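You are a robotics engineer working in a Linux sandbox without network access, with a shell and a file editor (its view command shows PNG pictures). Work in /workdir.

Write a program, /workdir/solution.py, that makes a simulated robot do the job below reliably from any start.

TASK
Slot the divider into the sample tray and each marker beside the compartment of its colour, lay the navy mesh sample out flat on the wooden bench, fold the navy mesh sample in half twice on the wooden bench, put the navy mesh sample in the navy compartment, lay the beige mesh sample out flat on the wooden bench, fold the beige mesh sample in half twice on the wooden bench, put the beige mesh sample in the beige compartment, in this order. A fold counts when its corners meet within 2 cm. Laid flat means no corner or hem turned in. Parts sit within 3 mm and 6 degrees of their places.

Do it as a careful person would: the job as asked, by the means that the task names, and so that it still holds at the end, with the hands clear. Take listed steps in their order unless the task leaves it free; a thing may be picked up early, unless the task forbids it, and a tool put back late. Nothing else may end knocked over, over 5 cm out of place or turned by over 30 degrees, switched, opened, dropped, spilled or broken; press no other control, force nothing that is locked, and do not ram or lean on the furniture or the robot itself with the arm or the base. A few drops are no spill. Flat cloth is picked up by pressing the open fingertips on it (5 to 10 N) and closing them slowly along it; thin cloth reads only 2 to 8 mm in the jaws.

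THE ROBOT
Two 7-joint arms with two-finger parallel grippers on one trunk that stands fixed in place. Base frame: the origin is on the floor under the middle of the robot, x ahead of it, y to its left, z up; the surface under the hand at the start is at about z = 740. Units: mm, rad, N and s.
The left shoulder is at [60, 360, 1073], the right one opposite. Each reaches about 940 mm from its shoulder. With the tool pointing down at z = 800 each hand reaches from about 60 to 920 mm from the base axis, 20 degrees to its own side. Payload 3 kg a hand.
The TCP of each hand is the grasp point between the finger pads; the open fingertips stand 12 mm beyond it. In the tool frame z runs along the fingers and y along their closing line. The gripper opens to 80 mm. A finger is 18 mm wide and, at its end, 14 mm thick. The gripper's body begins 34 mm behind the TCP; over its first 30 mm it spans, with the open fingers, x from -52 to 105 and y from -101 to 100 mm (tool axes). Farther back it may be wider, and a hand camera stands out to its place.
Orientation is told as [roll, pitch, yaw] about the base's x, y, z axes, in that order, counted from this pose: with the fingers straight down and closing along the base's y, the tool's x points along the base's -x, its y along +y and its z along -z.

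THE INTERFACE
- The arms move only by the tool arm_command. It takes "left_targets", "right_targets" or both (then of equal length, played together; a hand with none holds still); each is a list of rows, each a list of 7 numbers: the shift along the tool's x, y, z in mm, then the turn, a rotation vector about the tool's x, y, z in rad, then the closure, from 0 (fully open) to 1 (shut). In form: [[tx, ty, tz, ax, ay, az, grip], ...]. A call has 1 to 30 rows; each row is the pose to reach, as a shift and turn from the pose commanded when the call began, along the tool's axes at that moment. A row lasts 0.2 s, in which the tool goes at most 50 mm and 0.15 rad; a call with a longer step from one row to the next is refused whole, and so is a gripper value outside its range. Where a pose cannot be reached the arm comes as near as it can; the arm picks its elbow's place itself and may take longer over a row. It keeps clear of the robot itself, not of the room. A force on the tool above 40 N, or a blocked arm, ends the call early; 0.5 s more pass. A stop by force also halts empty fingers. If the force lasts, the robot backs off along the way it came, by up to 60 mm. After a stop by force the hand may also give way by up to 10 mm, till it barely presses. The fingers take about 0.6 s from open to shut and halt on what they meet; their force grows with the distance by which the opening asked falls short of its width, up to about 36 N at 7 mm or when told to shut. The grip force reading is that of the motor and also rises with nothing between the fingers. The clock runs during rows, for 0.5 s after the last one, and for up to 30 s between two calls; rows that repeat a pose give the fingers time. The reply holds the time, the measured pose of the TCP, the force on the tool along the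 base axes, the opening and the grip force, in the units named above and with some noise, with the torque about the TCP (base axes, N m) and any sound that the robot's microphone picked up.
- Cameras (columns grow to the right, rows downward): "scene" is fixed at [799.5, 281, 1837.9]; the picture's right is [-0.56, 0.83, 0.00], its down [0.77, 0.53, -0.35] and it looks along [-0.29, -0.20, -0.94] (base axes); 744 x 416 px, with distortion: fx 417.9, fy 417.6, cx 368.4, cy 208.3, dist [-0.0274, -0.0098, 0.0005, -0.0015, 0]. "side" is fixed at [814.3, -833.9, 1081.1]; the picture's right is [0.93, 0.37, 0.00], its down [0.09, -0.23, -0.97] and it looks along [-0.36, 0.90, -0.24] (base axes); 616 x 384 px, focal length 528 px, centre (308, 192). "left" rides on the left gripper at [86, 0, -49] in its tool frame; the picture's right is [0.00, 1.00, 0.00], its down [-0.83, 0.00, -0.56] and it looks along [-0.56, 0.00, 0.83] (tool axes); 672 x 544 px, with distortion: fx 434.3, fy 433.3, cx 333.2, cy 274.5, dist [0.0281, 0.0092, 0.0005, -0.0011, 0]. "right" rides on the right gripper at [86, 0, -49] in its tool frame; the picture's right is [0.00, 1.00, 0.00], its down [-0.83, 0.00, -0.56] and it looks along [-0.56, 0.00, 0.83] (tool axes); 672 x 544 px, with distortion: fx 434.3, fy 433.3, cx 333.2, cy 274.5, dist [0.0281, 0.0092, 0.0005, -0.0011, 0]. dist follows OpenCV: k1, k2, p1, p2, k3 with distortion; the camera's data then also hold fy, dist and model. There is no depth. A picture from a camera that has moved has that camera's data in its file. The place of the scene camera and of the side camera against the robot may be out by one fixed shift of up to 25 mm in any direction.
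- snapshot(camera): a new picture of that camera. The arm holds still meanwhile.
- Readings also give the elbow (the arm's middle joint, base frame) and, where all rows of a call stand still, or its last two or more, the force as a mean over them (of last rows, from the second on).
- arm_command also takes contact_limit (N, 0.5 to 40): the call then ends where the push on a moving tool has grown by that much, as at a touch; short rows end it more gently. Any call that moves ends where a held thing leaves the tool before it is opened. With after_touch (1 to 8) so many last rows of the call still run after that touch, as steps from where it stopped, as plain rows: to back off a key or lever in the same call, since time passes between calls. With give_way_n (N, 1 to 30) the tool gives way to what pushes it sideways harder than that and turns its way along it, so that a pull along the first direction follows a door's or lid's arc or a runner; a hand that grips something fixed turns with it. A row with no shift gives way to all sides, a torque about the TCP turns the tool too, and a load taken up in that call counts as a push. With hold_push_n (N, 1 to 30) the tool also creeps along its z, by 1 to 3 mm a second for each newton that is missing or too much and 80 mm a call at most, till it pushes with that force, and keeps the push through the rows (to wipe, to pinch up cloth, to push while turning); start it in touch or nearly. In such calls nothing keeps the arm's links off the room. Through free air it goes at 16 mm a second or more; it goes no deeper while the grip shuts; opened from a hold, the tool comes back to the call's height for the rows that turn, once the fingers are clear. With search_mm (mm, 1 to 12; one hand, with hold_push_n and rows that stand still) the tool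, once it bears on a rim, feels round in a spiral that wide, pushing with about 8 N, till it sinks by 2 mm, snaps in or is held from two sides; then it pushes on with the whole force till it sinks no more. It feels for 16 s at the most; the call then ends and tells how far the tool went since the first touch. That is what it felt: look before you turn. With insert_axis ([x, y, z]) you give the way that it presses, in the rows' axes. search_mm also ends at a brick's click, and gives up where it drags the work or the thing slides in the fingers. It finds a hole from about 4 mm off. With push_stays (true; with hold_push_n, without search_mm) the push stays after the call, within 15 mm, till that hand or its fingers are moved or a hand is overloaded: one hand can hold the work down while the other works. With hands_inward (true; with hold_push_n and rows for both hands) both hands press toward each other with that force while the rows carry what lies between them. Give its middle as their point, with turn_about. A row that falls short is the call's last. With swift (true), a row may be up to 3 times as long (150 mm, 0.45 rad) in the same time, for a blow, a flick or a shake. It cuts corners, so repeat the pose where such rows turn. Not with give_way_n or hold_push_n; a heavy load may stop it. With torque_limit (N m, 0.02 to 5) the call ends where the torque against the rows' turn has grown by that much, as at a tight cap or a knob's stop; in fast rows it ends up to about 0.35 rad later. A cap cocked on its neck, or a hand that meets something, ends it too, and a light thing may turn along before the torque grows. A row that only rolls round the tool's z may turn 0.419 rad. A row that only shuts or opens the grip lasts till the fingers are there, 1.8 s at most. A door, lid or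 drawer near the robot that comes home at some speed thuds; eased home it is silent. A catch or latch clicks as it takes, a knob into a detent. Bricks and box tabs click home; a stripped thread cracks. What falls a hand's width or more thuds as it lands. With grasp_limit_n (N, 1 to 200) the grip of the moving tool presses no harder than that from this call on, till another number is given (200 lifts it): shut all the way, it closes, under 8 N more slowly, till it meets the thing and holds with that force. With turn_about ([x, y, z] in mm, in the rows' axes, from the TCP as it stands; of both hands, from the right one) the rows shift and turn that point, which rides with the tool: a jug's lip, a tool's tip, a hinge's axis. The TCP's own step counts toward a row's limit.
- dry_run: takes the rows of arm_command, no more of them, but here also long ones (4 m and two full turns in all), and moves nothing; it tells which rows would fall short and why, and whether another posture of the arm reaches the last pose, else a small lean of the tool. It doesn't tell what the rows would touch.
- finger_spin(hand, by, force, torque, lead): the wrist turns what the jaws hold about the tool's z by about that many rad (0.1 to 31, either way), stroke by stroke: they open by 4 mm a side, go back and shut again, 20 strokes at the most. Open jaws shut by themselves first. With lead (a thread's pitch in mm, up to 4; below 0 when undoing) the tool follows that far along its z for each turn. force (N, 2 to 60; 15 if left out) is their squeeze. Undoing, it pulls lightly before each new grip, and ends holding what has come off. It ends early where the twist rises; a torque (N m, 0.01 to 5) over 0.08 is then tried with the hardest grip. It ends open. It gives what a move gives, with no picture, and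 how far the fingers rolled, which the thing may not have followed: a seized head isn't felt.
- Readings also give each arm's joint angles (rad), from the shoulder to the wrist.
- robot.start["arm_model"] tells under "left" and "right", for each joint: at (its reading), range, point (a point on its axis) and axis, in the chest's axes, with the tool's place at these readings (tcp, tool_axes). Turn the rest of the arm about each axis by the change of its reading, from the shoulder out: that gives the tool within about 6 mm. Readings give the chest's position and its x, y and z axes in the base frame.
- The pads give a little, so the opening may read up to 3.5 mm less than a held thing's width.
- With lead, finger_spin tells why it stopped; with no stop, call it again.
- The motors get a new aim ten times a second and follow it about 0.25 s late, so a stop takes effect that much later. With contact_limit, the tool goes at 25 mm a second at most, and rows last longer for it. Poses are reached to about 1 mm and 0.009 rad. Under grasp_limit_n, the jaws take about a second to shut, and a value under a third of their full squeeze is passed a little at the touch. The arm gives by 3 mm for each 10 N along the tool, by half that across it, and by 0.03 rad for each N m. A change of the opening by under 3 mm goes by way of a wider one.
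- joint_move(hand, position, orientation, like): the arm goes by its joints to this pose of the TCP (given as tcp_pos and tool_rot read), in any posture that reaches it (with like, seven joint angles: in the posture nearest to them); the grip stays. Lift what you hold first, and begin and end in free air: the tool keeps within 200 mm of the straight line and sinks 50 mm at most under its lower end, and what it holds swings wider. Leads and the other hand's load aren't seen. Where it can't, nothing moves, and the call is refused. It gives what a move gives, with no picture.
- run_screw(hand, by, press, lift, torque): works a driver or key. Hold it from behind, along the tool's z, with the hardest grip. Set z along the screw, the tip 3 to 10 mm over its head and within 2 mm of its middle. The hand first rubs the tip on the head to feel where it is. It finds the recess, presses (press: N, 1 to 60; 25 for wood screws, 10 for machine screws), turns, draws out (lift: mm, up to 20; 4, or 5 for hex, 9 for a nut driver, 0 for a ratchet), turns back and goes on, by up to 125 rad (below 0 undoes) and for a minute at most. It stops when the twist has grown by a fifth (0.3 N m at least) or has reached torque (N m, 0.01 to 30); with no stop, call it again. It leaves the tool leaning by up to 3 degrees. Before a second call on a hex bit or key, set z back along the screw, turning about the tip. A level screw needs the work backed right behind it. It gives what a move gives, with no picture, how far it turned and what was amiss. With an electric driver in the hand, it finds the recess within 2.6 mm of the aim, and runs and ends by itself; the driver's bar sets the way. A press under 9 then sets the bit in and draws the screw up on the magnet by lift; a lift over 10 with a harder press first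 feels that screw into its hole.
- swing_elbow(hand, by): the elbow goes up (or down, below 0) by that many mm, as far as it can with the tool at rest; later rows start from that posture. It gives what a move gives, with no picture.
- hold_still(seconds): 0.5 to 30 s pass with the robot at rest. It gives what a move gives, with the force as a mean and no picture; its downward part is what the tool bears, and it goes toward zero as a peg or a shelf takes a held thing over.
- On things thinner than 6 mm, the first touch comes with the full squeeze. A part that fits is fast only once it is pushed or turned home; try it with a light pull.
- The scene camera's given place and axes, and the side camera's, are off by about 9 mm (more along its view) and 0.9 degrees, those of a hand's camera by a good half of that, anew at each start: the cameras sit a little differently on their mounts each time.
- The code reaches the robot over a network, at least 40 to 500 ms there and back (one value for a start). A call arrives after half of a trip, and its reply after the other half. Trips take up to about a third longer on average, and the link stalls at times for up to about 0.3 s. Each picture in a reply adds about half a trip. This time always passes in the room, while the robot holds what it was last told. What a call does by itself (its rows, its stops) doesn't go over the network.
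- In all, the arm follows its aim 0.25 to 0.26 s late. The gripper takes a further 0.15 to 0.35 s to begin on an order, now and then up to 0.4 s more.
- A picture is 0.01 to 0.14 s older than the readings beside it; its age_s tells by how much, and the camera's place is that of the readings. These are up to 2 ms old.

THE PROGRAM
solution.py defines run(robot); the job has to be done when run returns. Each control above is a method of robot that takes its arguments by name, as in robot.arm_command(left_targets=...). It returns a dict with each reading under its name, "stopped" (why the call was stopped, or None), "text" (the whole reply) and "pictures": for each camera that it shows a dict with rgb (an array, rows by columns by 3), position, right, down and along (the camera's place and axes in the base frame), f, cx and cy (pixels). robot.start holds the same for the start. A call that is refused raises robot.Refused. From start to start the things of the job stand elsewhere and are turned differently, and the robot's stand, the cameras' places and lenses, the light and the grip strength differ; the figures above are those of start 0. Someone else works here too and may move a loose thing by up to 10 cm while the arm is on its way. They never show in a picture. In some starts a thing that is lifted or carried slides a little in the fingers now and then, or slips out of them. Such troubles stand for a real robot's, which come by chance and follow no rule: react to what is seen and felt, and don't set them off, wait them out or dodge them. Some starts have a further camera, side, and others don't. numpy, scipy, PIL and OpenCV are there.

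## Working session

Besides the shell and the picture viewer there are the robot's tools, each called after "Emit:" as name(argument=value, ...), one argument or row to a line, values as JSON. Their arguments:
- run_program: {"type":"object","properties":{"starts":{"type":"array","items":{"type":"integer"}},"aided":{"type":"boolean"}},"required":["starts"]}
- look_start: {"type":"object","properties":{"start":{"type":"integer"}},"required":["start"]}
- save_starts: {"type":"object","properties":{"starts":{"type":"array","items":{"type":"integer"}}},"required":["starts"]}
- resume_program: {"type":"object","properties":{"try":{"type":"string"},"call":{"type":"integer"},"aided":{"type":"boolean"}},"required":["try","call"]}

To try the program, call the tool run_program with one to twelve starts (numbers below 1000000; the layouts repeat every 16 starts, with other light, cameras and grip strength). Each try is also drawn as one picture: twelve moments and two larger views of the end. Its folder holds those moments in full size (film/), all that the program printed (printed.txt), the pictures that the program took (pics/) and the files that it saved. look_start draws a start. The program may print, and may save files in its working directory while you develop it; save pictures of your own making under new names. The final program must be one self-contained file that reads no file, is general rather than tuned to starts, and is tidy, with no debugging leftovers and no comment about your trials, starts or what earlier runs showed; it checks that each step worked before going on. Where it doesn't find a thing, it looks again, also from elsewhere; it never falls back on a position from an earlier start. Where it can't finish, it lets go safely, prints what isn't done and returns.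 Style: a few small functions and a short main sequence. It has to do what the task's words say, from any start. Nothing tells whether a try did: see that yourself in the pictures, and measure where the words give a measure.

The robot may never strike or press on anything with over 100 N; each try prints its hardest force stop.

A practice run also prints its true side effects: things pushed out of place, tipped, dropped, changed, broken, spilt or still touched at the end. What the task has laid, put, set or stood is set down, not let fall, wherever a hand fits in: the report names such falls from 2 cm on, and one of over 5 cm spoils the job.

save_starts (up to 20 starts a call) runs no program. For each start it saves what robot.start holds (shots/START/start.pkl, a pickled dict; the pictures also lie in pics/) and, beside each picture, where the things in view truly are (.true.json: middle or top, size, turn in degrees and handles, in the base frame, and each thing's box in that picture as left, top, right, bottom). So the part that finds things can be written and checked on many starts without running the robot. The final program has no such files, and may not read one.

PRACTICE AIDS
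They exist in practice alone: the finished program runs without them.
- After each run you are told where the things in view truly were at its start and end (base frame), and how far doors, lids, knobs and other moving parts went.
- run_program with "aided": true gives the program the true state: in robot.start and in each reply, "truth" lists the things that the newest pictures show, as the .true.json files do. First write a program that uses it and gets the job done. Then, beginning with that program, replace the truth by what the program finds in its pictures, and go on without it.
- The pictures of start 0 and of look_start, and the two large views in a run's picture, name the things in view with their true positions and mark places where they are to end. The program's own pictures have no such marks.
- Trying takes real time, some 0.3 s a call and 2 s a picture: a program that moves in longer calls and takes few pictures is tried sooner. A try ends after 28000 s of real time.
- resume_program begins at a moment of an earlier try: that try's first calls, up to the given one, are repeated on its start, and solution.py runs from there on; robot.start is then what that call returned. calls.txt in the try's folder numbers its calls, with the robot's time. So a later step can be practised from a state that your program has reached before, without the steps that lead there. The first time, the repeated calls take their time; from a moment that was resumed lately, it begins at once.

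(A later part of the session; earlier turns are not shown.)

View /workdir/v/sc0.png

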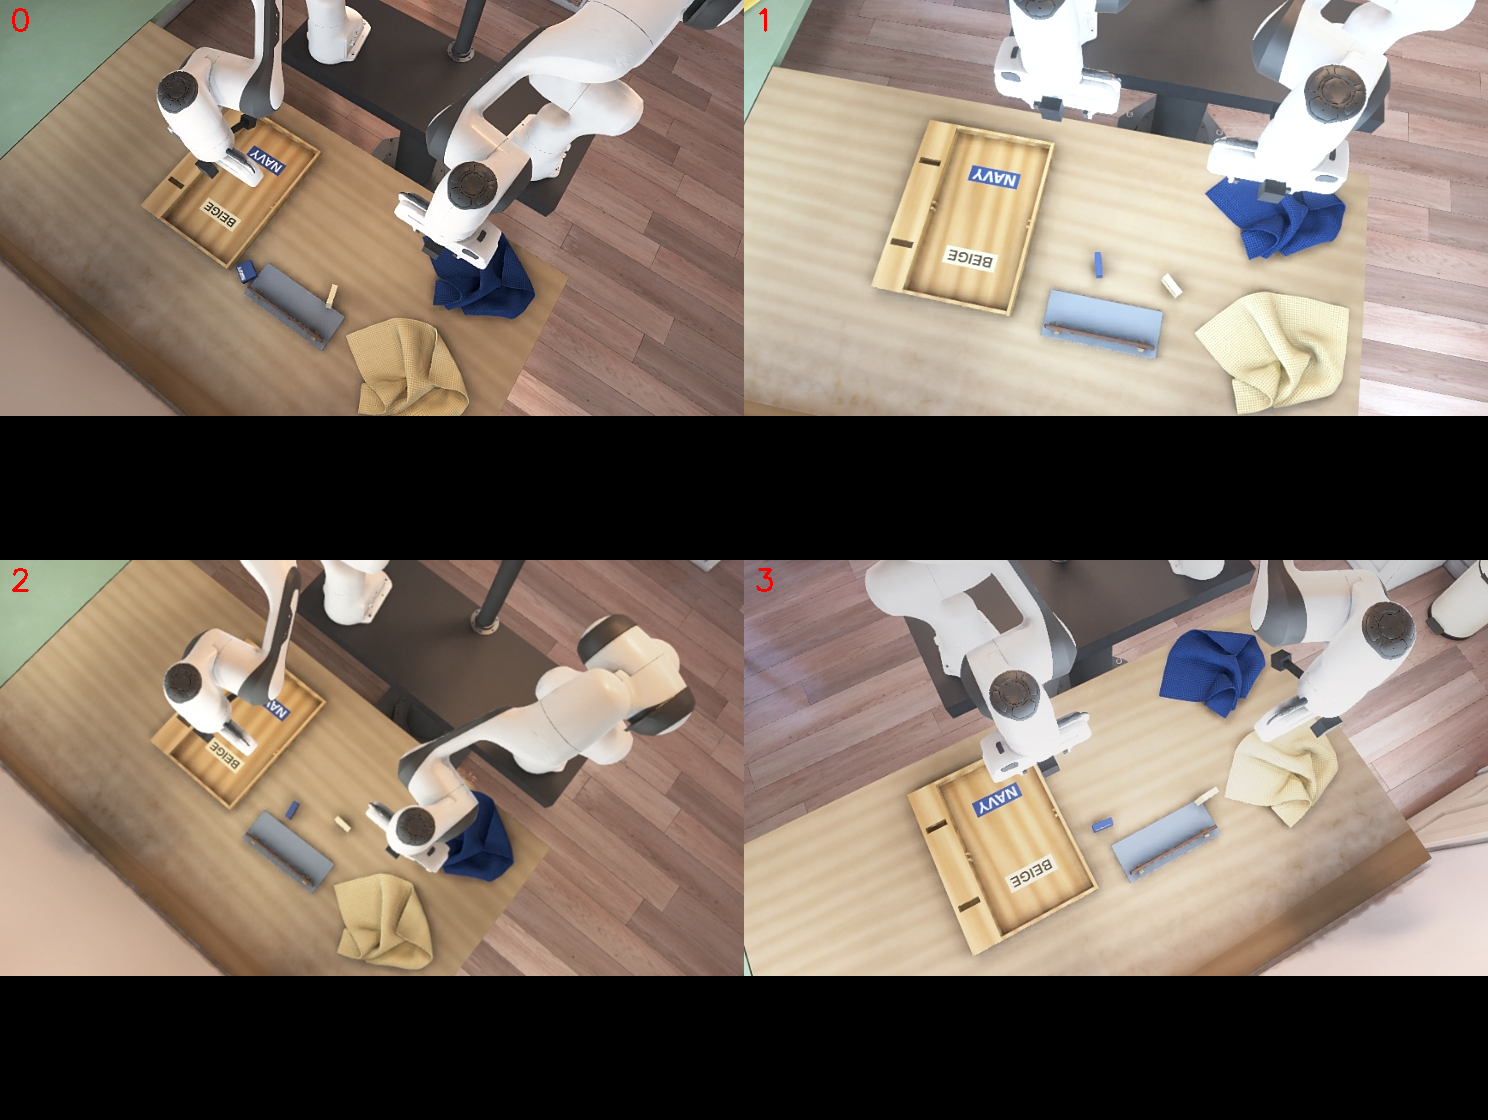

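View /workdir/v/sc1.png

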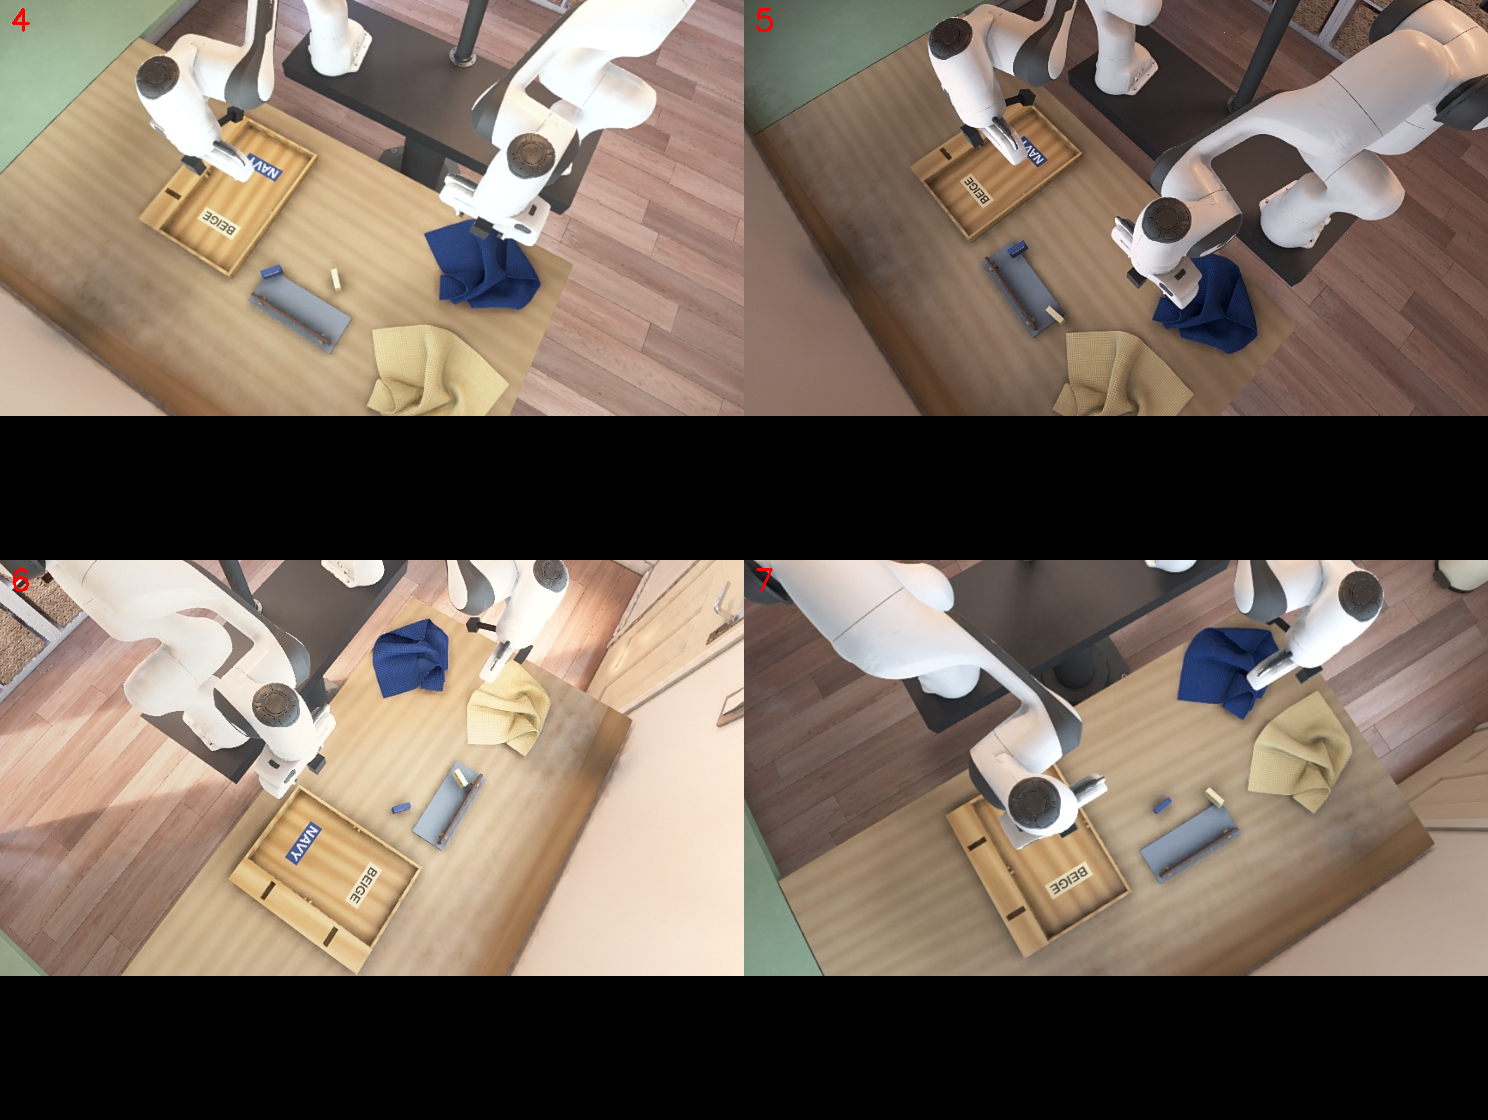

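View /workdir/v/sc2.png

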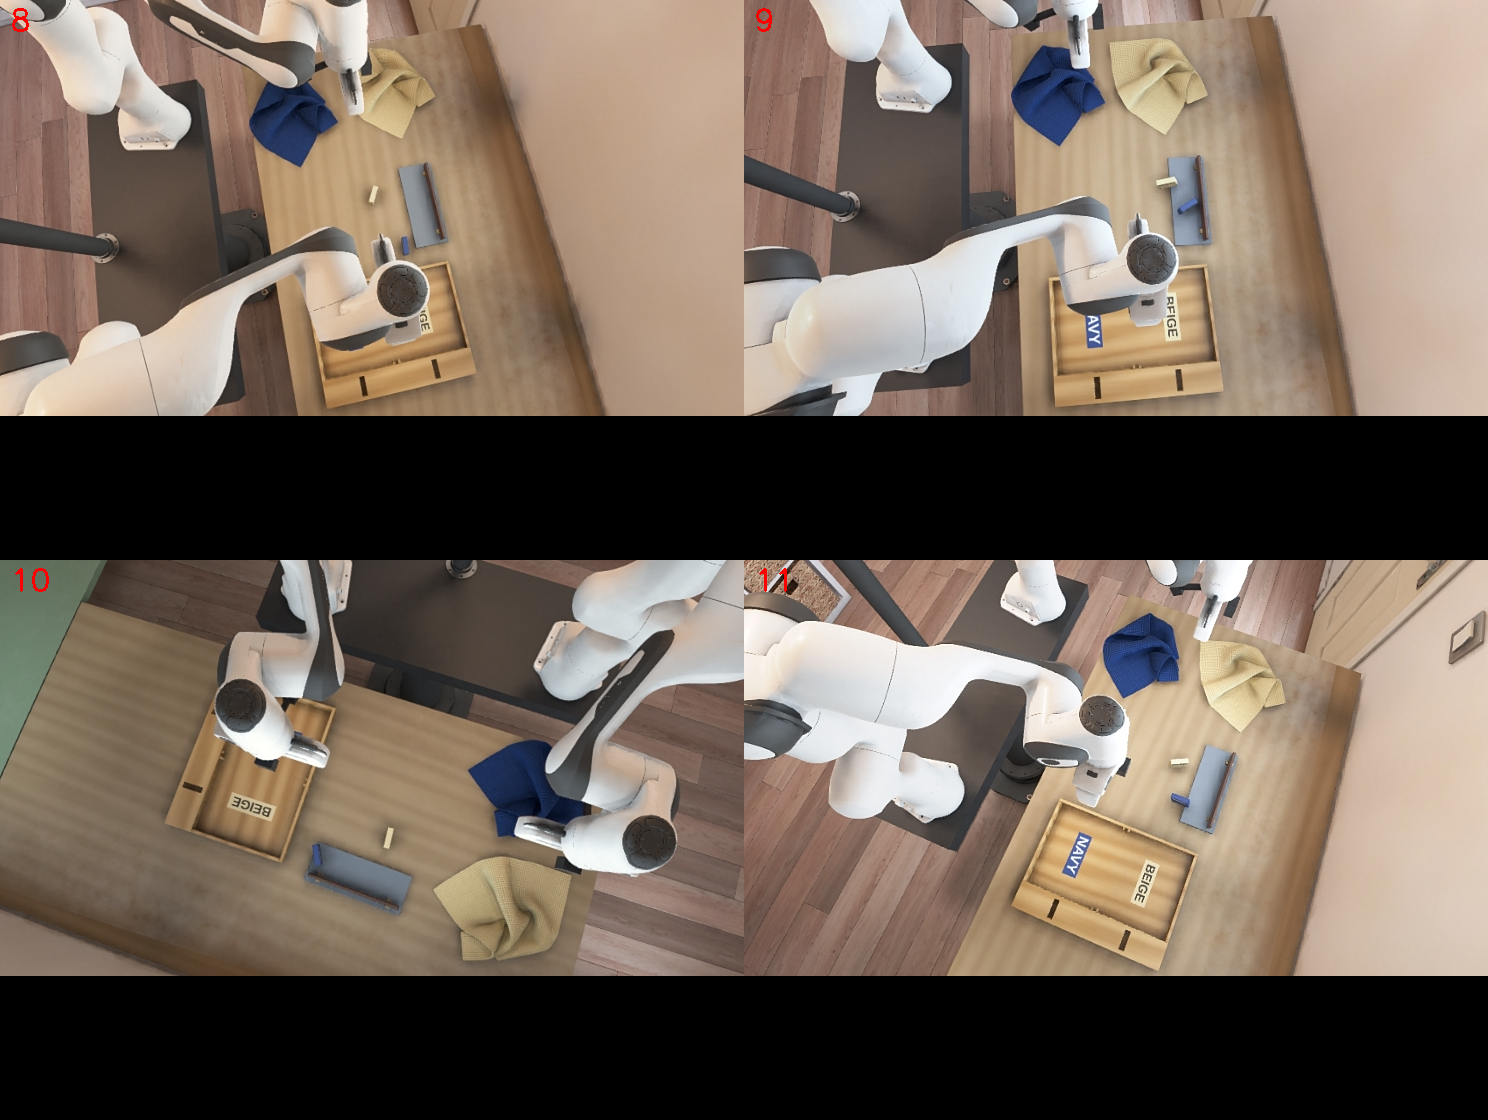

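View /workdir/v/sc3.png

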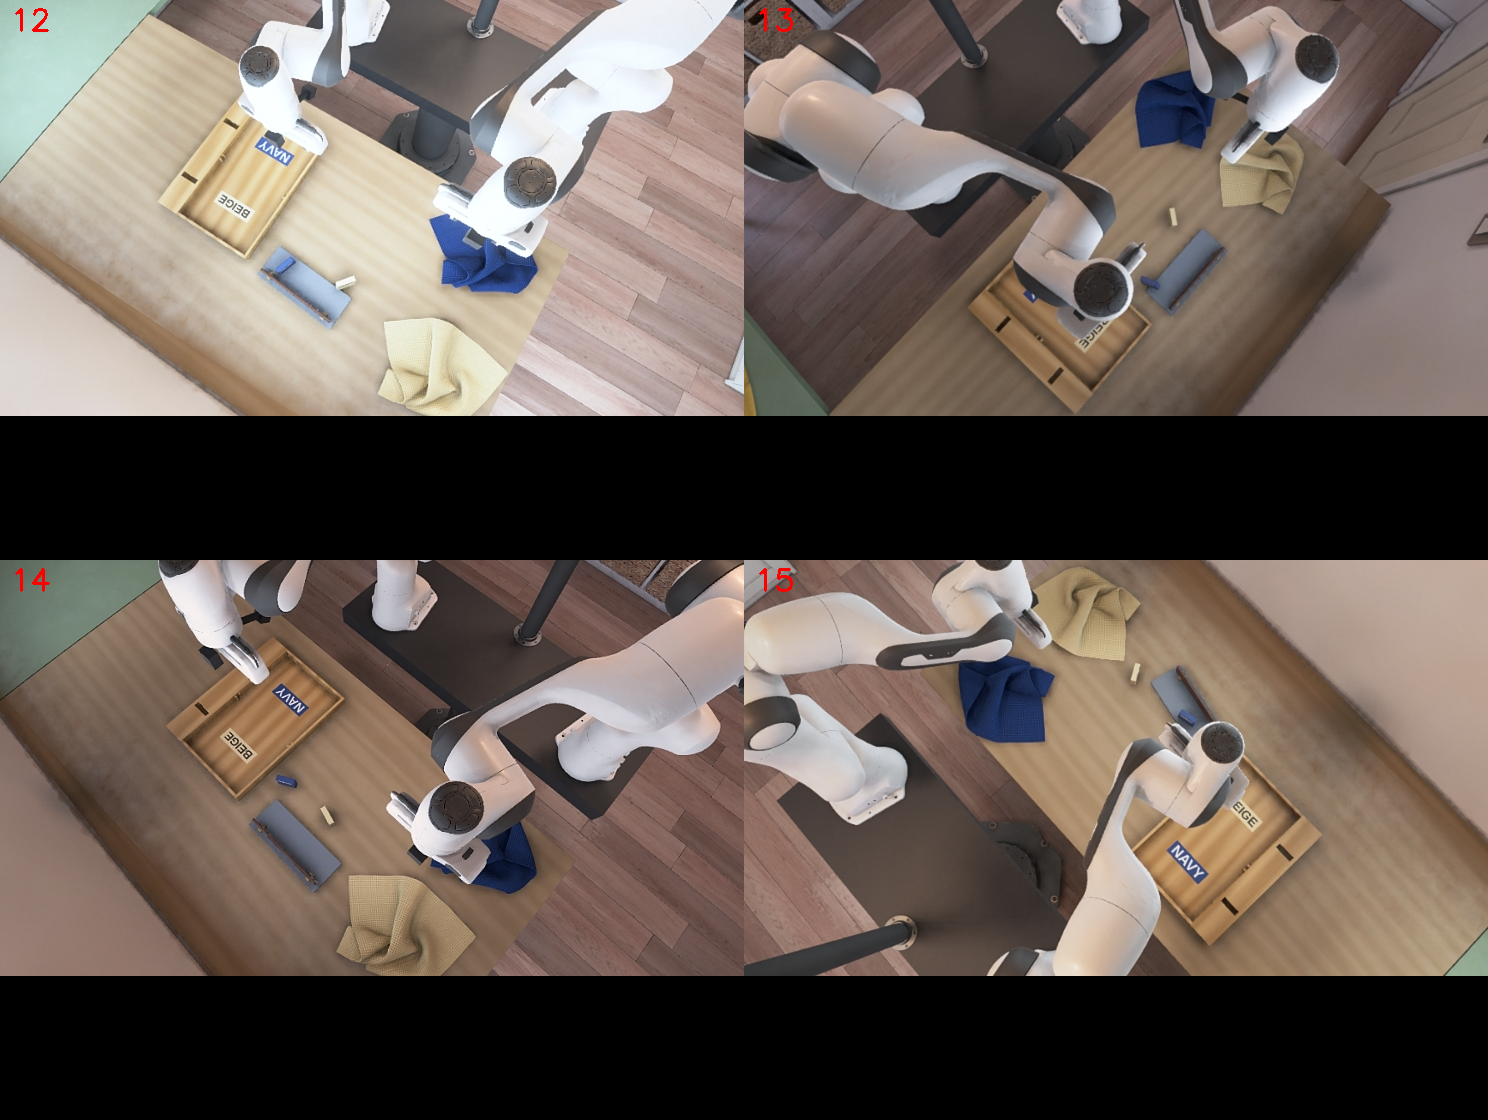

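```bash
cd /workdir; python3 -c "
import json,glob
for i in range(16):
    T={}
    for f in sorted(glob.glob(f'shots/{i}/pics/*.true.json')):
        for t in json.load(open(f))['things']: T[t['name']]=t
    print('---',i)
    for n in sorted(T):
        t=T[n]; print('  ',n,*[f'{k[:3]}={v}'.replace('.0','').replace(' ','') for k,v in t.items() if k not in('name','box')])
"
```

```text
--- 0
   beige compartment top=[703,-269,746] siz=[228,188] yaw=-90
   beige marker cen=[712,119,766] siz=[50,14,42] yaw=-161 til=13 foo=[740,792]
   beige mesh sample cen=[768,385,757] cor=[[628,363,745],[769,202,742],[897,328,752],[747,532,759]] top=804
   divider rest cen=[783,50,749] siz=[250,100,19] yaw=-90 til=0 foo=[740,759]
   navy compartment top=[503,-269,746] siz=[228,188] yaw=-90
   navy marker cen=[784,-104,752] siz=[50,14,42] yaw=-119 til=94 foo=[740,763]
   navy mesh sample cen=[456,407,756] cor=[[313,394,754],[442,225,742],[584,343,755],[432,551,743]] top=805
   sample tray cen=[603,-300,755] siz=[310,410,30] yaw=-90 til=0 foo=[740,770]
   tray divider cen=[813,50,767] siz=[231,8,36] yaw=-90 til=0 foo=[749,785]
   wooden bench top=[723,-160,740] siz=[1530,810] yaw=-90
--- 1
   beige compartment top=[703,-419,746] siz=[228,188] yaw=-90
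   beige marker cen=[677,32,761] siz=[50,14,42] yaw=-131 til=0 foo=[740,782]
   beige mesh sample cen=[781,281,756] cor=[[647,426,742],[763,99,742],[907,209,751],[796,417,746]] top=803
   navy compartment top=[503,-419,746] siz=[228,188] yaw=-90
   navy marker cen=[663,-133,761] siz=[50,14,42] yaw=16 til=0 foo=[740,782]
   navy mesh sample cen=[456,257,756] cor=[[313,244,754],[442,75,742],[584,193,755],[432,401,743]] top=805
   sample tray cen=[603,-450,755] siz=[310,410,30] yaw=-90 til=0 foo=[740,770]
   tray divider cen=[813,-100,767] siz=[231,8,36] yaw=-90 til=0 foo=[749,785]
   wooden bench top=[723,-310,740] siz=[1530,810] yaw=-90
--- 2
   beige compartment top=[653,-319,746] siz=[228,188] yaw=-90
   beige marker cen=[587,71,761] siz=[50,14,42] yaw=-93 til=0 foo=[740,782]
   beige mesh sample cen=[731,338,757] cor=[[589,316,745],[729,159,743],[857,280,751],[712,482,766]] top=802
   divider rest cen=[740,1,749] siz=[250,100,19] yaw=-87 til=0 foo=[740,759]
   navy compartment top=[453,-319,746] siz=[228,188] yaw=-90
   navy marker cen=[647,-62,761] siz=[50,14,42] yaw=11 til=0 foo=[740,782]
   navy mesh sample cen=[406,357,756] cor=[[263,344,754],[392,175,742],[534,293,755],[382,501,743]] top=805
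   sample tray cen=[553,-350,755] siz=[310,410,30] yaw=-90 til=0 foo=[740,770]
   tray divider cen=[770,3,767] siz=[231,8,36] yaw=-87 til=0 foo=[749,785]
   wooden bench top=[673,-210,740] siz=[1530,810] yaw=-90
--- 3
   beige compartment top=[653,-469,746] siz=[228,188] yaw=-90
   beige marker cen=[690,-14,767] siz=[50,14,42] yaw=-85 til=18 foo=[739,795]
   beige mesh sample cen=[732,214,756] cor=[[600,362,742],[709,33,742],[851,134,750],[749,349,745]] top=803
   divider rest cen=[733,-150,749] siz=[250,100,19] yaw=-90 til=0 foo=[740,759]
   navy compartment top=[453,-469,746] siz=[228,188] yaw=-90
   navy marker cen=[633,-270,761] siz=[50,14,42] yaw=85 til=0 foo=[740,782]
   navy mesh sample cen=[406,206,756] cor=[[263,194,754],[392,25,742],[534,143,755],[383,351,743]] top=805
   sample tray cen=[553,-500,755] siz=[310,410,30] yaw=-90 til=0 foo=[740,770]
   tray divider cen=[763,-150,767] siz=[231,8,36] yaw=-90 til=0 foo=[749,785]
   wooden bench top=[673,-360,740] siz=[1530,810] yaw=-90
--- 4
   beige compartment top=[703,-319,746] siz=[228,188] yaw=-90
   beige marker cen=[674,43,761] siz=[50,14,42] yaw=44 til=0 foo=[740,782]
   beige mesh sample cen=[779,360,756] cor=[[674,530,742],[732,184,742],[887,262,751],[818,491,746]] top=805
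   divider rest cen=[783,0,749] siz=[250,100,19] yaw=-90 til=0 foo=[740,759]
   navy compartment top=[503,-319,746] siz=[228,188] yaw=-90
   navy marker cen=[742,-107,770] siz=[50,14,42] yaw=-40 til=0 foo=[749,791]
   navy mesh sample cen=[456,357,756] cor=[[313,344,754],[442,175,742],[584,293,755],[432,501,743]] top=805
   sample tray cen=[603,-350,755] siz=[310,410,30] yaw=-90 til=0 foo=[740,770]
   tray divider cen=[813,0,767] siz=[231,8,36] yaw=-90 til=0 foo=[749,785]
   wooden bench top=[723,-210,740] siz=[1530,810] yaw=-90
--- 5
   beige compartment top=[653,-319,746] siz=[228,188] yaw=-90
   beige marker cen=[709,122,770] siz=[50,14,42] yaw=-82 til=0 foo=[749,791]
   beige mesh sample cen=[724,351,756] cor=[[580,486,742],[716,169,742],[852,282,751],[729,488,746]] top=804
   divider rest cen=[728,1,749] siz=[250,100,19] yaw=-94 til=0 foo=[740,759]
   navy compartment top=[453,-319,746] siz=[228,188] yaw=-90
   navy marker cen=[673,-82,770] siz=[50,14,42] yaw=-8 til=0 foo=[749,791]
   navy mesh sample cen=[406,356,756] cor=[[263,344,754],[392,175,742],[534,293,755],[383,501,743]] top=805
   sample tray cen=[553,-350,755] siz=[310,410,30] yaw=-90 til=0 foo=[740,770]
   tray divider cen=[758,-1,767] siz=[231,8,36] yaw=-94 til=0 foo=[749,785]
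   wooden bench top=[673,-210,740] siz=[1530,810] yaw=-90
--- 6
   beige compartment top=[653,-519,746] siz=[228,188] yaw=-90
   beige marker cen=[718,-128,770] siz=[50,14,42] yaw=152 til=0 foo=[749,791]
   beige mesh sample cen=[755,159,756] cor=[[661,332,742],[686,-7,742],[848,50,751],[804,286,745]] top=801
   divider rest cen=[733,-200,749] siz=[250,100,19] yaw=-90 til=0 foo=[740,759]
   navy compartment top=[453,-519,746] siz=[228,188] yaw=-90
   navy marker cen=[624,-290,761] siz=[50,14,42] yaw=51 til=0 foo=[740,782]
   navy mesh sample cen=[406,157,756] cor=[[263,144,754],[392,-25,742],[534,93,755],[383,301,743]] top=805
   sample tray cen=[553,-550,755] siz=[310,410,30] yaw=-90 til=0 foo=[740,770]
   tray divider cen=[763,-200,767] siz=[231,8,36] yaw=-90 til=0 foo=[749,785]
   wooden bench top=[673,-410,740] siz=[1530,810] yaw=-90
--- 7
   beige compartment top=[703,-369,746] siz=[228,188] yaw=-90
   beige marker cen=[718,60,767] siz=[50,14,42] yaw=13 til=15 foo=[740,794]
   beige mesh sample cen=[761,333,756] cor=[[620,472,742],[749,153,742],[889,267,753],[784,464,745]] top=803
   divider rest cen=[783,-50,749] siz=[250,100,19] yaw=-90 til=0 foo=[740,759]
   navy compartment top=[503,-369,746] siz=[228,188] yaw=-90
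   navy marker cen=[665,-65,761] siz=[50,14,42] yaw=-81 til=0 foo=[740,782]
   navy mesh sample cen=[456,307,756] cor=[[313,294,754],[442,125,742],[584,243,755],[432,451,743]] top=805
   sample tray cen=[603,-400,755] siz=[310,410,30] yaw=-90 til=0 foo=[740,770]
   tray divider cen=[813,-50,767] siz=[231,8,36] yaw=-90 til=0 foo=[749,785]
   wooden bench top=[723,-260,740] siz=[1530,810] yaw=-90
--- 8
   beige compartment top=[703,-369,746] siz=[228,188] yaw=-90
   beige marker cen=[640,-13,761] siz=[50,14,42] yaw=62 til=0 foo=[740,782]
   beige mesh sample cen=[776,333,757] cor=[[633,318,753],[767,153,742],[905,270,752],[750,480,749]] top=805
   divider rest cen=[782,-66,749] siz=[250,100,19] yaw=-91 til=0 foo=[740,759]
   navy compartment top=[503,-369,746] siz=[228,188] yaw=-90
   navy marker cen=[698,-178,761] siz=[50,14,42] yaw=83 til=0 foo=[740,782]
   navy mesh sample cen=[456,306,756] cor=[[313,294,754],[442,125,742],[584,243,755],[433,451,743]] top=805
   sample tray cen=[603,-400,755] siz=[310,410,30] yaw=-90 til=0 foo=[740,770]
   tray divider cen=[812,-66,767] siz=[231,8,36] yaw=-91 til=0 foo=[749,785]
   wooden bench top=[723,-260,740] siz=[1530,810] yaw=-90
--- 9
   beige compartment top=[703,-369,746] siz=[228,188] yaw=-90
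   beige marker cen=[731,-18,768] siz=[50,14,42] yaw=-178 til=19 foo=[739,796]
   beige mesh sample cen=[757,314,756] cor=[[614,451,742],[746,134,742],[885,244,752],[763,451,746]] top=804
   divider rest cen=[790,-65,749] siz=[250,100,19] yaw=-92 til=0 foo=[740,759]
   navy compartment top=[503,-369,746] siz=[228,188] yaw=-90
   navy marker cen=[777,-88,770] siz=[50,14,42] yaw=-153 til=0 foo=[749,791]
   navy mesh sample cen=[456,307,756] cor=[[313,294,754],[442,125,742],[584,243,755],[432,451,743]] top=805
   sample tray cen=[603,-400,755] siz=[310,410,30] yaw=-90 til=0 foo=[740,770]
   tray divider cen=[820,-66,767] siz=[231,8,36] yaw=-92 til=0 foo=[749,785]
   wooden bench top=[723,-260,740] siz=[1530,810] yaw=-90
--- 10
   beige compartment top=[653,-319,746] siz=[228,188] yaw=-90
   beige marker cen=[620,33,761] siz=[50,14,42] yaw=4 til=0 foo=[740,782]
   beige mesh sample cen=[712,360,756] cor=[[567,496,742],[706,177,742],[841,292,751],[717,496,746]] top=804
   divider rest cen=[737,-8,749] siz=[250,100,19] yaw=-92 til=0 foo=[740,759]
   navy compartment top=[453,-319,746] siz=[228,188] yaw=-90
   navy marker cen=[713,-119,770] siz=[50,14,42] yaw=28 til=0 foo=[749,791]
   navy mesh sample cen=[406,357,756] cor=[[263,344,754],[392,175,742],[534,293,755],[382,501,743]] top=805
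   sample tray cen=[553,-350,755] siz=[310,410,30] yaw=-90 til=0 foo=[740,770]
   tray divider cen=[767,-9,767] siz=[231,8,36] yaw=-92 til=0 foo=[749,785]
   wooden bench top=[673,-210,740] siz=[1530,810] yaw=-90
--- 11
   beige compartment top=[703,-369,746] siz=[228,188] yaw=-90
   beige marker cen=[673,-19,761] siz=[50,14,42] yaw=-153 til=0 foo=[740,782]
   beige mesh sample cen=[777,330,756] cor=[[600,422,742],[817,154,742],[919,298,751],[744,461,746]] top=802
   divider rest cen=[783,-50,749] siz=[250,100,19] yaw=-90 til=0 foo=[740,759]
   navy compartment top=[503,-369,746] siz=[228,188] yaw=-90
   navy marker cen=[714,-122,766] siz=[50,14,42] yaw=176 til=14 foo=[740,792]
   navy mesh sample cen=[456,307,756] cor=[[313,294,754],[442,125,742],[584,243,755],[432,451,743]] top=805
   sample tray cen=[603,-400,755] siz=[310,410,30] yaw=-90 til=0 foo=[740,770]
   tray divider cen=[813,-50,767] siz=[231,8,36] yaw=-90 til=0 foo=[749,785]
   wooden bench top=[723,-260,740] siz=[1530,810] yaw=-90
--- 12
   beige compartment top=[753,-319,746] siz=[228,188] yaw=-90
   beige marker cen=[769,72,765] siz=[50,14,42] yaw=142 til=13 foo=[740,791]
   beige mesh sample cen=[851,387,756] cor=[[742,553,742],[800,212,742],[960,291,751],[886,516,745]] top=802
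   divider rest cen=[835,-21,749] siz=[250,100,19] yaw=-94 til=0 foo=[740,759]
   navy compartment top=[553,-319,746] siz=[228,188] yaw=-90
   navy marker cen=[814,-89,770] siz=[50,14,42] yaw=162 til=0 foo=[749,791]
   navy mesh sample cen=[506,357,756] cor=[[363,344,754],[492,175,742],[634,293,755],[482,502,743]] top=805
   sample tray cen=[653,-350,755] siz=[310,410,30] yaw=-90 til=0 foo=[740,770]
   tray divider cen=[865,-23,767] siz=[231,8,36] yaw=-94 til=0 foo=[749,785]
   wooden bench top=[773,-210,740] siz=[1530,810] yaw=-90
--- 13
   beige compartment top=[703,-369,746] siz=[228,188] yaw=-90
   beige marker cen=[656,20,761] siz=[50,14,42] yaw=140 til=0 foo=[740,782]
   beige mesh sample cen=[774,330,756] cor=[[644,474,742],[747,153,742],[893,250,751],[793,464,747]] top=802
   divider rest cen=[790,-66,749] siz=[250,100,19] yaw=-91 til=0 foo=[740,759]
   navy compartment top=[503,-369,746] siz=[228,188] yaw=-90
   navy marker cen=[730,-165,768] siz=[50,14,42] yaw=20 til=22 foo=[739,797]
   navy mesh sample cen=[456,306,756] cor=[[313,294,754],[442,125,742],[584,243,755],[433,451,743]] top=805
   sample tray cen=[603,-400,755] siz=[310,410,30] yaw=-90 til=0 foo=[740,770]
   tray divider cen=[820,-67,767] siz=[231,8,36] yaw=-91 til=0 foo=[749,785]
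   wooden bench top=[723,-260,740] siz=[1530,810] yaw=-90
--- 14
   beige compartment top=[703,-369,746] siz=[228,188] yaw=-90
   beige marker cen=[674,-34,761] siz=[50,14,42] yaw=-106 til=0 foo=[740,782]
   beige mesh sample cen=[766,289,756] cor=[[633,435,742],[742,109,742],[890,213,748],[781,424,747]] top=802
   divider rest cen=[783,-50,749] siz=[250,100,19] yaw=-90 til=0 foo=[740,759]
   navy compartment top=[503,-369,746] siz=[228,188] yaw=-90
   navy marker cen=[682,-184,761] siz=[50,14,42] yaw=118 til=0 foo=[740,782]
   navy mesh sample cen=[456,307,756] cor=[[313,294,754],[442,125,742],[584,243,755],[432,451,743]] top=805
   sample tray cen=[603,-400,755] siz=[310,410,30] yaw=-90 til=0 foo=[740,770]
   tray divider cen=[813,-50,767] siz=[231,8,36] yaw=-90 til=0 foo=[749,785]
   wooden bench top=[723,-260,740] siz=[1530,810] yaw=-90
--- 15
   beige compartment top=[703,-369,746] siz=[228,188] yaw=-90
   beige marker cen=[747,95,761] siz=[50,14,42] yaw=-148 til=0 foo=[740,782]
   beige mesh sample cen=[791,328,756] cor=[[673,488,742],[756,150,742],[906,242,751],[847,448,746]] top=804
   divider rest cen=[792,-77,749] siz=[250,100,19] yaw=-101 til=0 foo=[740,759]
   navy compartment top=[503,-369,746] siz=[228,188] yaw=-90
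   navy marker cen=[765,-91,770] siz=[50,14,42] yaw=102 til=0 foo=[749,791]
   navy mesh sample cen=[456,307,756] cor=[[313,294,754],[442,125,742],[584,243,755],[432,451,743]] top=805
   sample tray cen=[603,-400,755] siz=[310,410,30] yaw=-90 til=0 foo=[740,770]
   tray divider cen=[821,-83,767] siz=[231,8,36] yaw=-101 til=0 foo=[749,785]
   wooden bench top=[723,-260,740] siz=[1530,810] yaw=-90
```

Emit:
look_start(
  start=1,
)

```text
time: 0.0
left_tcp_pos: [525.2, 126.7, 1052.9]
left_tool_rot: [0.0, 0.0, 0.0]
left_contact_force: [0.4, -0.1, 0.0]
left_torque: [0.01, 0.01, 0.01]
left_grip_width: 80.2
left_gripper_force: 0.1
left_joint angles: [0.363, -0.061, 0.101, 2.19, 0.007, 1.012, 0.461]
left_elbow: [115.9, 327.5, 1390.6]
right_tcp_pos: [458.6, -234.7, 1060.5]
right_tool_rot: [0.0, 0.0, 0.0]
right_contact_force: [-0.7, 0.6, -0.5]
right_torque: [0.05, 0.0, -0.03]
right_grip_width: 80.2
right_gripper_force: 0.1
right_joint angles: [0.185, -0.384, 0.113, 2.499, 0.049, 1.025, 0.264]
right_elbow: [18.7, -361.3, 1397.9]
chest position: [0.2, -0.0, 1073.2]
chest axes: [[1.0, 0.0004, 0.0], [-0.0004, 1.0, 0.0], [0.0, 0.0, 1.0]]
pictures: runs/002_start1/pics/000_scene.png, runs/002_start1/pics/000_right.png, runs/002_start1/pics/000_left.png, runs/002_start1/pics/000_side.png
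```

```bash
cd /workdir; python3 -c "
import pickle,cv2,numpy as np
ims=[]
for i,c in [(1,'right'),(3,'right'),(9,'right'),(6,'left'),(3,'left'),(12,'left')]:
    s=pickle.load(open(f'shots/{i}/start.pkl','rb'))
    im=s['pictures'][c]['rgb'][:,:,::-1].copy()
    cv2.putText(im,str(i),(10,30),0,1,(0,0,255),2)
    ims.append(im)
cv2.imwrite('v/a.png',np.vstack([np.hstack(ims[:3]),np.hstack(ims[3:])]))
"; ls
```

```text
pics
runs
shots
start0
v
```

View /workdir/v/a.png

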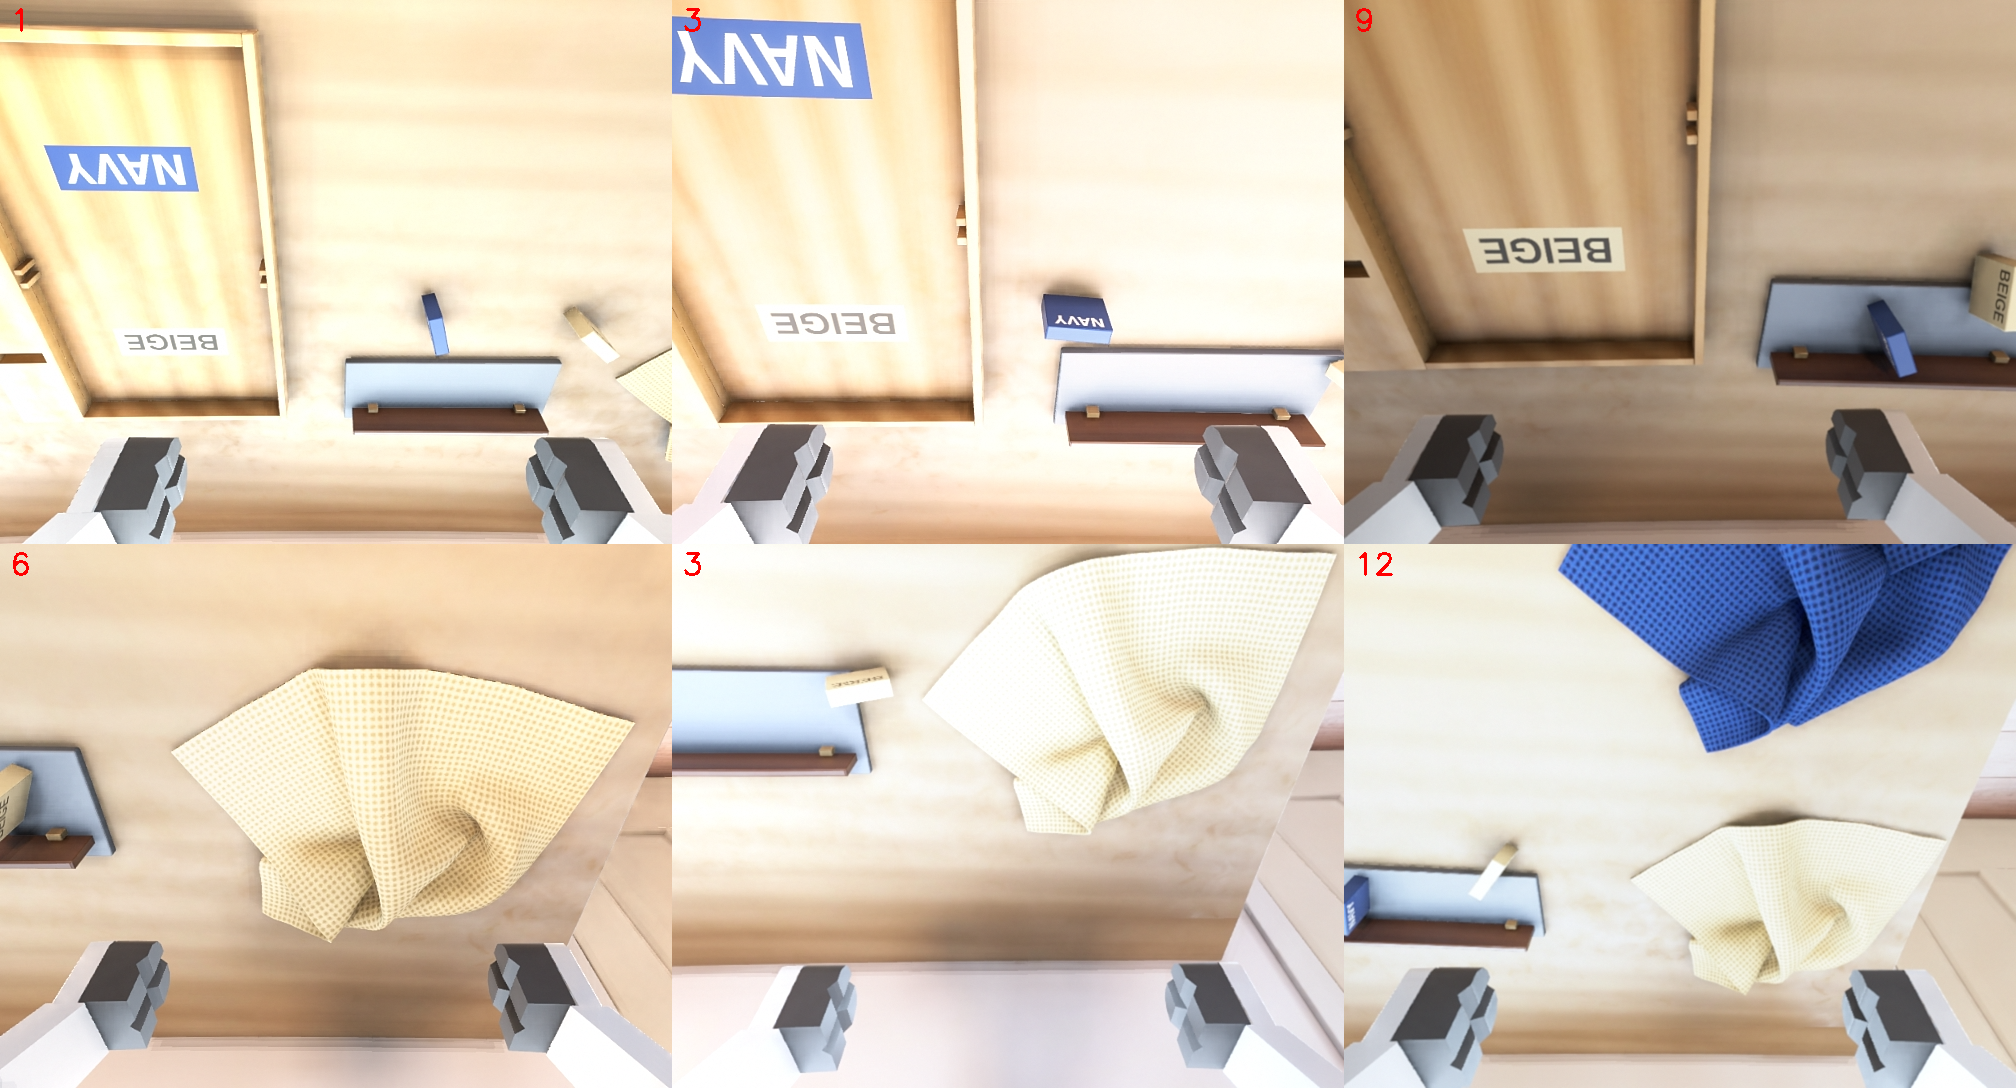

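```bash
cd /workdir; mkdir -p src exp; cat > src/motion0.py <<'EOF'
import time
import numpy as np
import cv2
from scipy.spatial.transform import Rotation as Rot, Slerp

DOWN = np.diag([-1.0, 1.0, -1.0])
def rpy(roll=0, pitch=0, yaw=0):
    return Rot.from_euler('xyz', [roll, pitch, yaw]).as_matrix() @ DOWN
def A(*v): return np.array(v, float)
class Bot:
    def __init__(s, robot):
        s.r = robot; s.last = robot.start; s.cmd = {}; s.grip = {}
        s.truth = {}
        s.note(robot.start)
        for h in ('left', 'right'):
            s.cmd[h] = s.pose(h); s.grip[h] = 1.0 if s.last[h+'_grip_width'] < 12 else max(0, 1 - s.last[h+'_grip_width']/80)
    def note(s, rep):
        if 'left_tcp_pos' in rep: s.last = rep
        for t in (rep.get('truth') or []):
            if isinstance(t, dict): s.truth[t['name']] = t
        return rep
    def pose(s, h):
        return np.array(s.last[h+'_tcp_pos']), rpy(*s.last[h+'_tool_rot'])
    def play(s, paths, **kw):
        n = max(len(p) for p in paths.values())
        for i in range(0, n, 30):
            args = {}
            for h, p in paths.items():
                p = p + [p[-1]]*(n-len(p))
                p0, R0 = s.cmd[h]
                args[h+'_targets'] = [[*map(float, R0.T@(q-p0)), *map(float, Rot.from_matrix(R0.T@R).as_rotvec()), float(g)] for q, R, g in p[i:i+30]]
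                q, R, g = p[i:i+30][-1]
                s.cmd[h] = (q, R); s.grip[h] = g
            t = time.time()
            rep = s.note(s.r.arm_command(**args, **kw))
            print('  call %.1fs t=%.1f' % (time.time()-t, rep['time']), rep['stopped'], list(rep.get('pictures') or []), *[(h, rep[h+'_tcp_pos'], rep[h+'_contact_force'], rep[h+'_grip_width']) for h in paths])
            if rep['stopped'] or kw.get('hold_push_n'):
                for h in paths: s.cmd[h] = s.pose(h)
            if rep['stopped']: break
        return rep
    def go(s, step=40, turn=0.13, rows=1, **kw):
        goals = {h: kw.pop(h) for h in ('left', 'right') if h in kw}
        legs = {h: (g if isinstance(g, list) else [g]) for h, g in goals.items()}
        cur = {h: (*s.cmd[h], s.grip[h]) for h in legs}
        paths = {h: [] for h in legs}
        for k in range(max(len(l) for l in legs.values())):
            n = rows; nxt = {}
            for h, l in legs.items():
                g = tuple(l[min(k, len(l)-1)]) + (None, None)
                nxt[h] = tuple(c if v is None else v for v, c in zip(g[:3], cur[h]))
                n = max(n, int(np.ceil(np.linalg.norm(nxt[h][0]-cur[h][0])/step)), int(np.ceil(Rot.from_matrix(cur[h][1].T@nxt[h][1]).magnitude()/turn)))
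            for h in legs:
                (p0, R0, g0), (p1, R1, g1) = cur[h], nxt[h]
                rv = Rot.from_matrix(R0.T@R1).as_rotvec()
                for i in range(1, n+1):
                    u = i/n
                    paths[h].append((p0+(np.array(p1)-p0)*u, R0@Rot.from_rotvec(rv*u).as_matrix(), g0+(g1-g0)*u))
                cur[h] = (np.array(p1, float), R1, g1)
        return s.play(paths, **kw)
    def snap(s, cam):
        t = time.time()
        rep = s.note(s.r.snapshot(camera=cam))
        print('  snap', cam, '%.1fs' % (time.time()-t))
        return rep['pictures'][cam]
EOF
cat > exp/e1.py <<'EOF'
def run(robot):
    import os
    print(os.getcwd(), os.listdir('.'))
    b = Bot(robot)
    print(type(robot.start.get('truth')), str(robot.start.get('truth'))[:300])
    T = b.truth
    tray = A(*T['sample tray']['centre'])
    rep = b.go(right=(tray+A(30,0,230), rpy(0,0.594,0)))
    print(rep['text']); print({k:(v if k not in('pictures','text','truth') else '..') for k,v in rep.items()})
    rep = b.r.snapshot(camera='right'); print(rep['text'], list(rep))
    b.go(right=(tray+A(30,-115,110), rpy(0,0.594,0))); b.snap('right')
    b.go(right=(tray+A(30,130,110), rpy(0,0.594,0))); b.snap('right')
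    b.go(right=(tray+A(0,0,250), rpy(0,0,0)))
    c = A(*T['navy mesh sample']['corners'][1])
    p = c+A(5,30,0)
    b.go(left=(p+A(0,0,80), rpy(0,0,0), 0.4)); b.snap('left')
    b.go(left=(p+A(0,0,20),))
    rep = b.go(left=(p+A(0,0,0),), step=4, contact_limit=4); print(rep['text'])
    b.snap('left')
    rep = b.go(left=(None,None,1.0), rows=10, hold_push_n=7); print(rep['text'])
    b.snap('left')
    b.go(left=(p+A(0,0,80),), step=20); b.snap('left'); b.snap('side')
    b.go(left=(p+A(0,0,480),), step=30); b.snap('left'); b.snap('side'); b.snap('scene')
EOF
cat src/motion0.py exp/e1.py > solution.py
```

```text
(no output)
```

Emit:
run_program(
  starts=[1],
  aided=true,
)

```text
start 1: the program ran to its end; ended at 23 s after 21 calls; force stops 0; side effects: none; picture: runs/003_start1/film.png
truly, at the start (base frame, mm): tray divider middle [813.0, -100.0, 767.0], turned -90.0 degrees; navy marker middle [663.0, -133.0, 761.0], turned 16.0 degrees; beige marker middle [677.0, 32.0, 761.0], turned -131.0 degrees; navy mesh sample middle [456.0, 257.0, 756.0]; wooden bench top [723.0, -310.0, 740.0], turned -90.0 degrees; navy compartment top [503.0, -419.0, 746.0], turned -90.0 degrees; beige mesh sample middle [781.0, 281.0, 756.0]; beige compartment top [703.0, -419.0, 746.0], turned -90.0 degrees; sample tray middle [603.0, -450.0, 755.0], turned -90.0 degrees
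truly, at the end (base frame, mm): tray divider middle [813.0, -100.0, 767.0], turned -90.0 degrees; navy marker middle [663.0, -133.0, 761.0], turned 16.0 degrees; beige marker middle [677.0, 32.0, 761.0], turned -131.0 degrees; navy mesh sample middle [456.0, 251.0, 756.0]; wooden bench top [723.0, -310.0, 740.0], turned -90.0 degrees; navy compartment top [503.0, -419.0, 746.0], turned -90.0 degrees; beige mesh sample middle [781.0, 281.0, 756.0]; beige compartment top [703.0, -419.0, 746.0], turned -90.0 degrees; sample tray middle [603.0, -450.0, 755.0], turned -90.0 degrees
 left 1.5s
  call 1.0s t=10.8 None [] ('left', [446.6, 104.4, 762.3], [0.8, 0.2, -0.7], 48.2)
  call 3.4s t=12.1 stopped in row 4 (left hand): the force on the tool changed by as much as was asked; the commanded pose now lies on the row's line, as far along as the tool got [] ('left', [447.2, 104.0, 755.8], [-0.2, 0.2, 0.4], 48.2)
time: 12.1
left_tcp_pos: [447.2, 104.0, 755.8]
left_tool_rot: [-0.002, 0.002, 0.004]
left_contact_force: [-0.2, 0.2, 0.4]
left_torque: [0.04, -0.02, -0.01]
left_grip_width: 48.2
left_gripper_force: 0.2
left_joint angles: [0.478, 0.459, 0.077, 2.466, -0.147, 0.22, 0.695]
left_elbow: [247.3, 255.2, 1322.2]
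right_tcp_pos: [602.4, -451.0, 1005.7]
right_tool_rot: [-0.002, 0.0, 0.002]
right_contact_force: [-0.5, -0.4, 0.4]
right_torque: [-0.03, -0.01, 0.05]
right_grip_width: 80.2
right_gripper_force: 0.1
right_joint angles: [-0.052, 0.08, -0.115, 2.147, 0.009, 0.915, -0.175]
right_elbow: [163.0, -374.2, 1381.2]
left joints allow a turn about the tool's z of: [5.061, -2.269]
chest position: [0.1, -0.0, 1073.2]
chest axes: [[1.0, 0.0, 0.0001], [0.0, 1.0, 0.0], [-0.0001, 0.0, 1.0]]
stopped in row 4 (left hand): the force on the tool changed by as much as was asked; the commanded pose now lies on the row's line, as far along as the tool got
  snap left 2.6s
  call 16.9s t=17.2 None [] ('left', [447.0, 104.2, 755.6], [0.2, 0.2, 7.5], 0.0)
time: 17.2
left_tcp_pos: [447.0, 104.2, 755.6]
left_tool_rot: [-0.002, -0.003, 0.002]
left_contact_force: [0.2, 0.2, 7.5]
left_mean force: [-0.1, 0.91, 7.16]
left_torque: [0.01, -0.06, 0.01]
left_grip_width: 0.0
left_gripper_force: 33.1
left_joint angles: [0.485, 0.459, 0.07, 2.47, -0.154, 0.211, 0.698]
left_elbow: [246.4, 257.1, 1320.7]
right_tcp_pos: [602.5, -451.0, 1005.7]
right_tool_rot: [-0.002, 0.0, 0.002]
right_contact_force: [-0.7, -0.2, 0.3]
right_mean force: [0.02, -0.06, 0.07]
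right_torque: [0.01, 0.0, -0.01]
right_grip_width: 80.2
right_gripper_force: 0.0
right_joint angles: [-0.052, 0.08, -0.115, 2.147, 0.009, 0.915, -0.175]
right_elbow: [163.0, -374.2, 1381.2]
left joints allow a turn about the tool's z of: [5.061, -2.269]
chest position: [0.1, -0.0, 1073.2]
chest axes: [[1.0, 0.0, 0.0001], [0.0, 1.0, 0.0], [-0.0001, 0.0, 1.0]]
  snap left 2.7s
  call 4.5s t=18.7 None [] ('left', [446.5, 105.4, 818.7], [0.1, -0.2, 0.2], 0.0)
  snap left 1.8s
  snap side 1.0s
  call 3.0s t=22.4 None [] ('left', [448.8, 105.5, 1220.0], [0.0, -0.7, -0.6], 0.0)
  snap left 2.0s
  snap side 0.9s
  snap scene 1.5s
```

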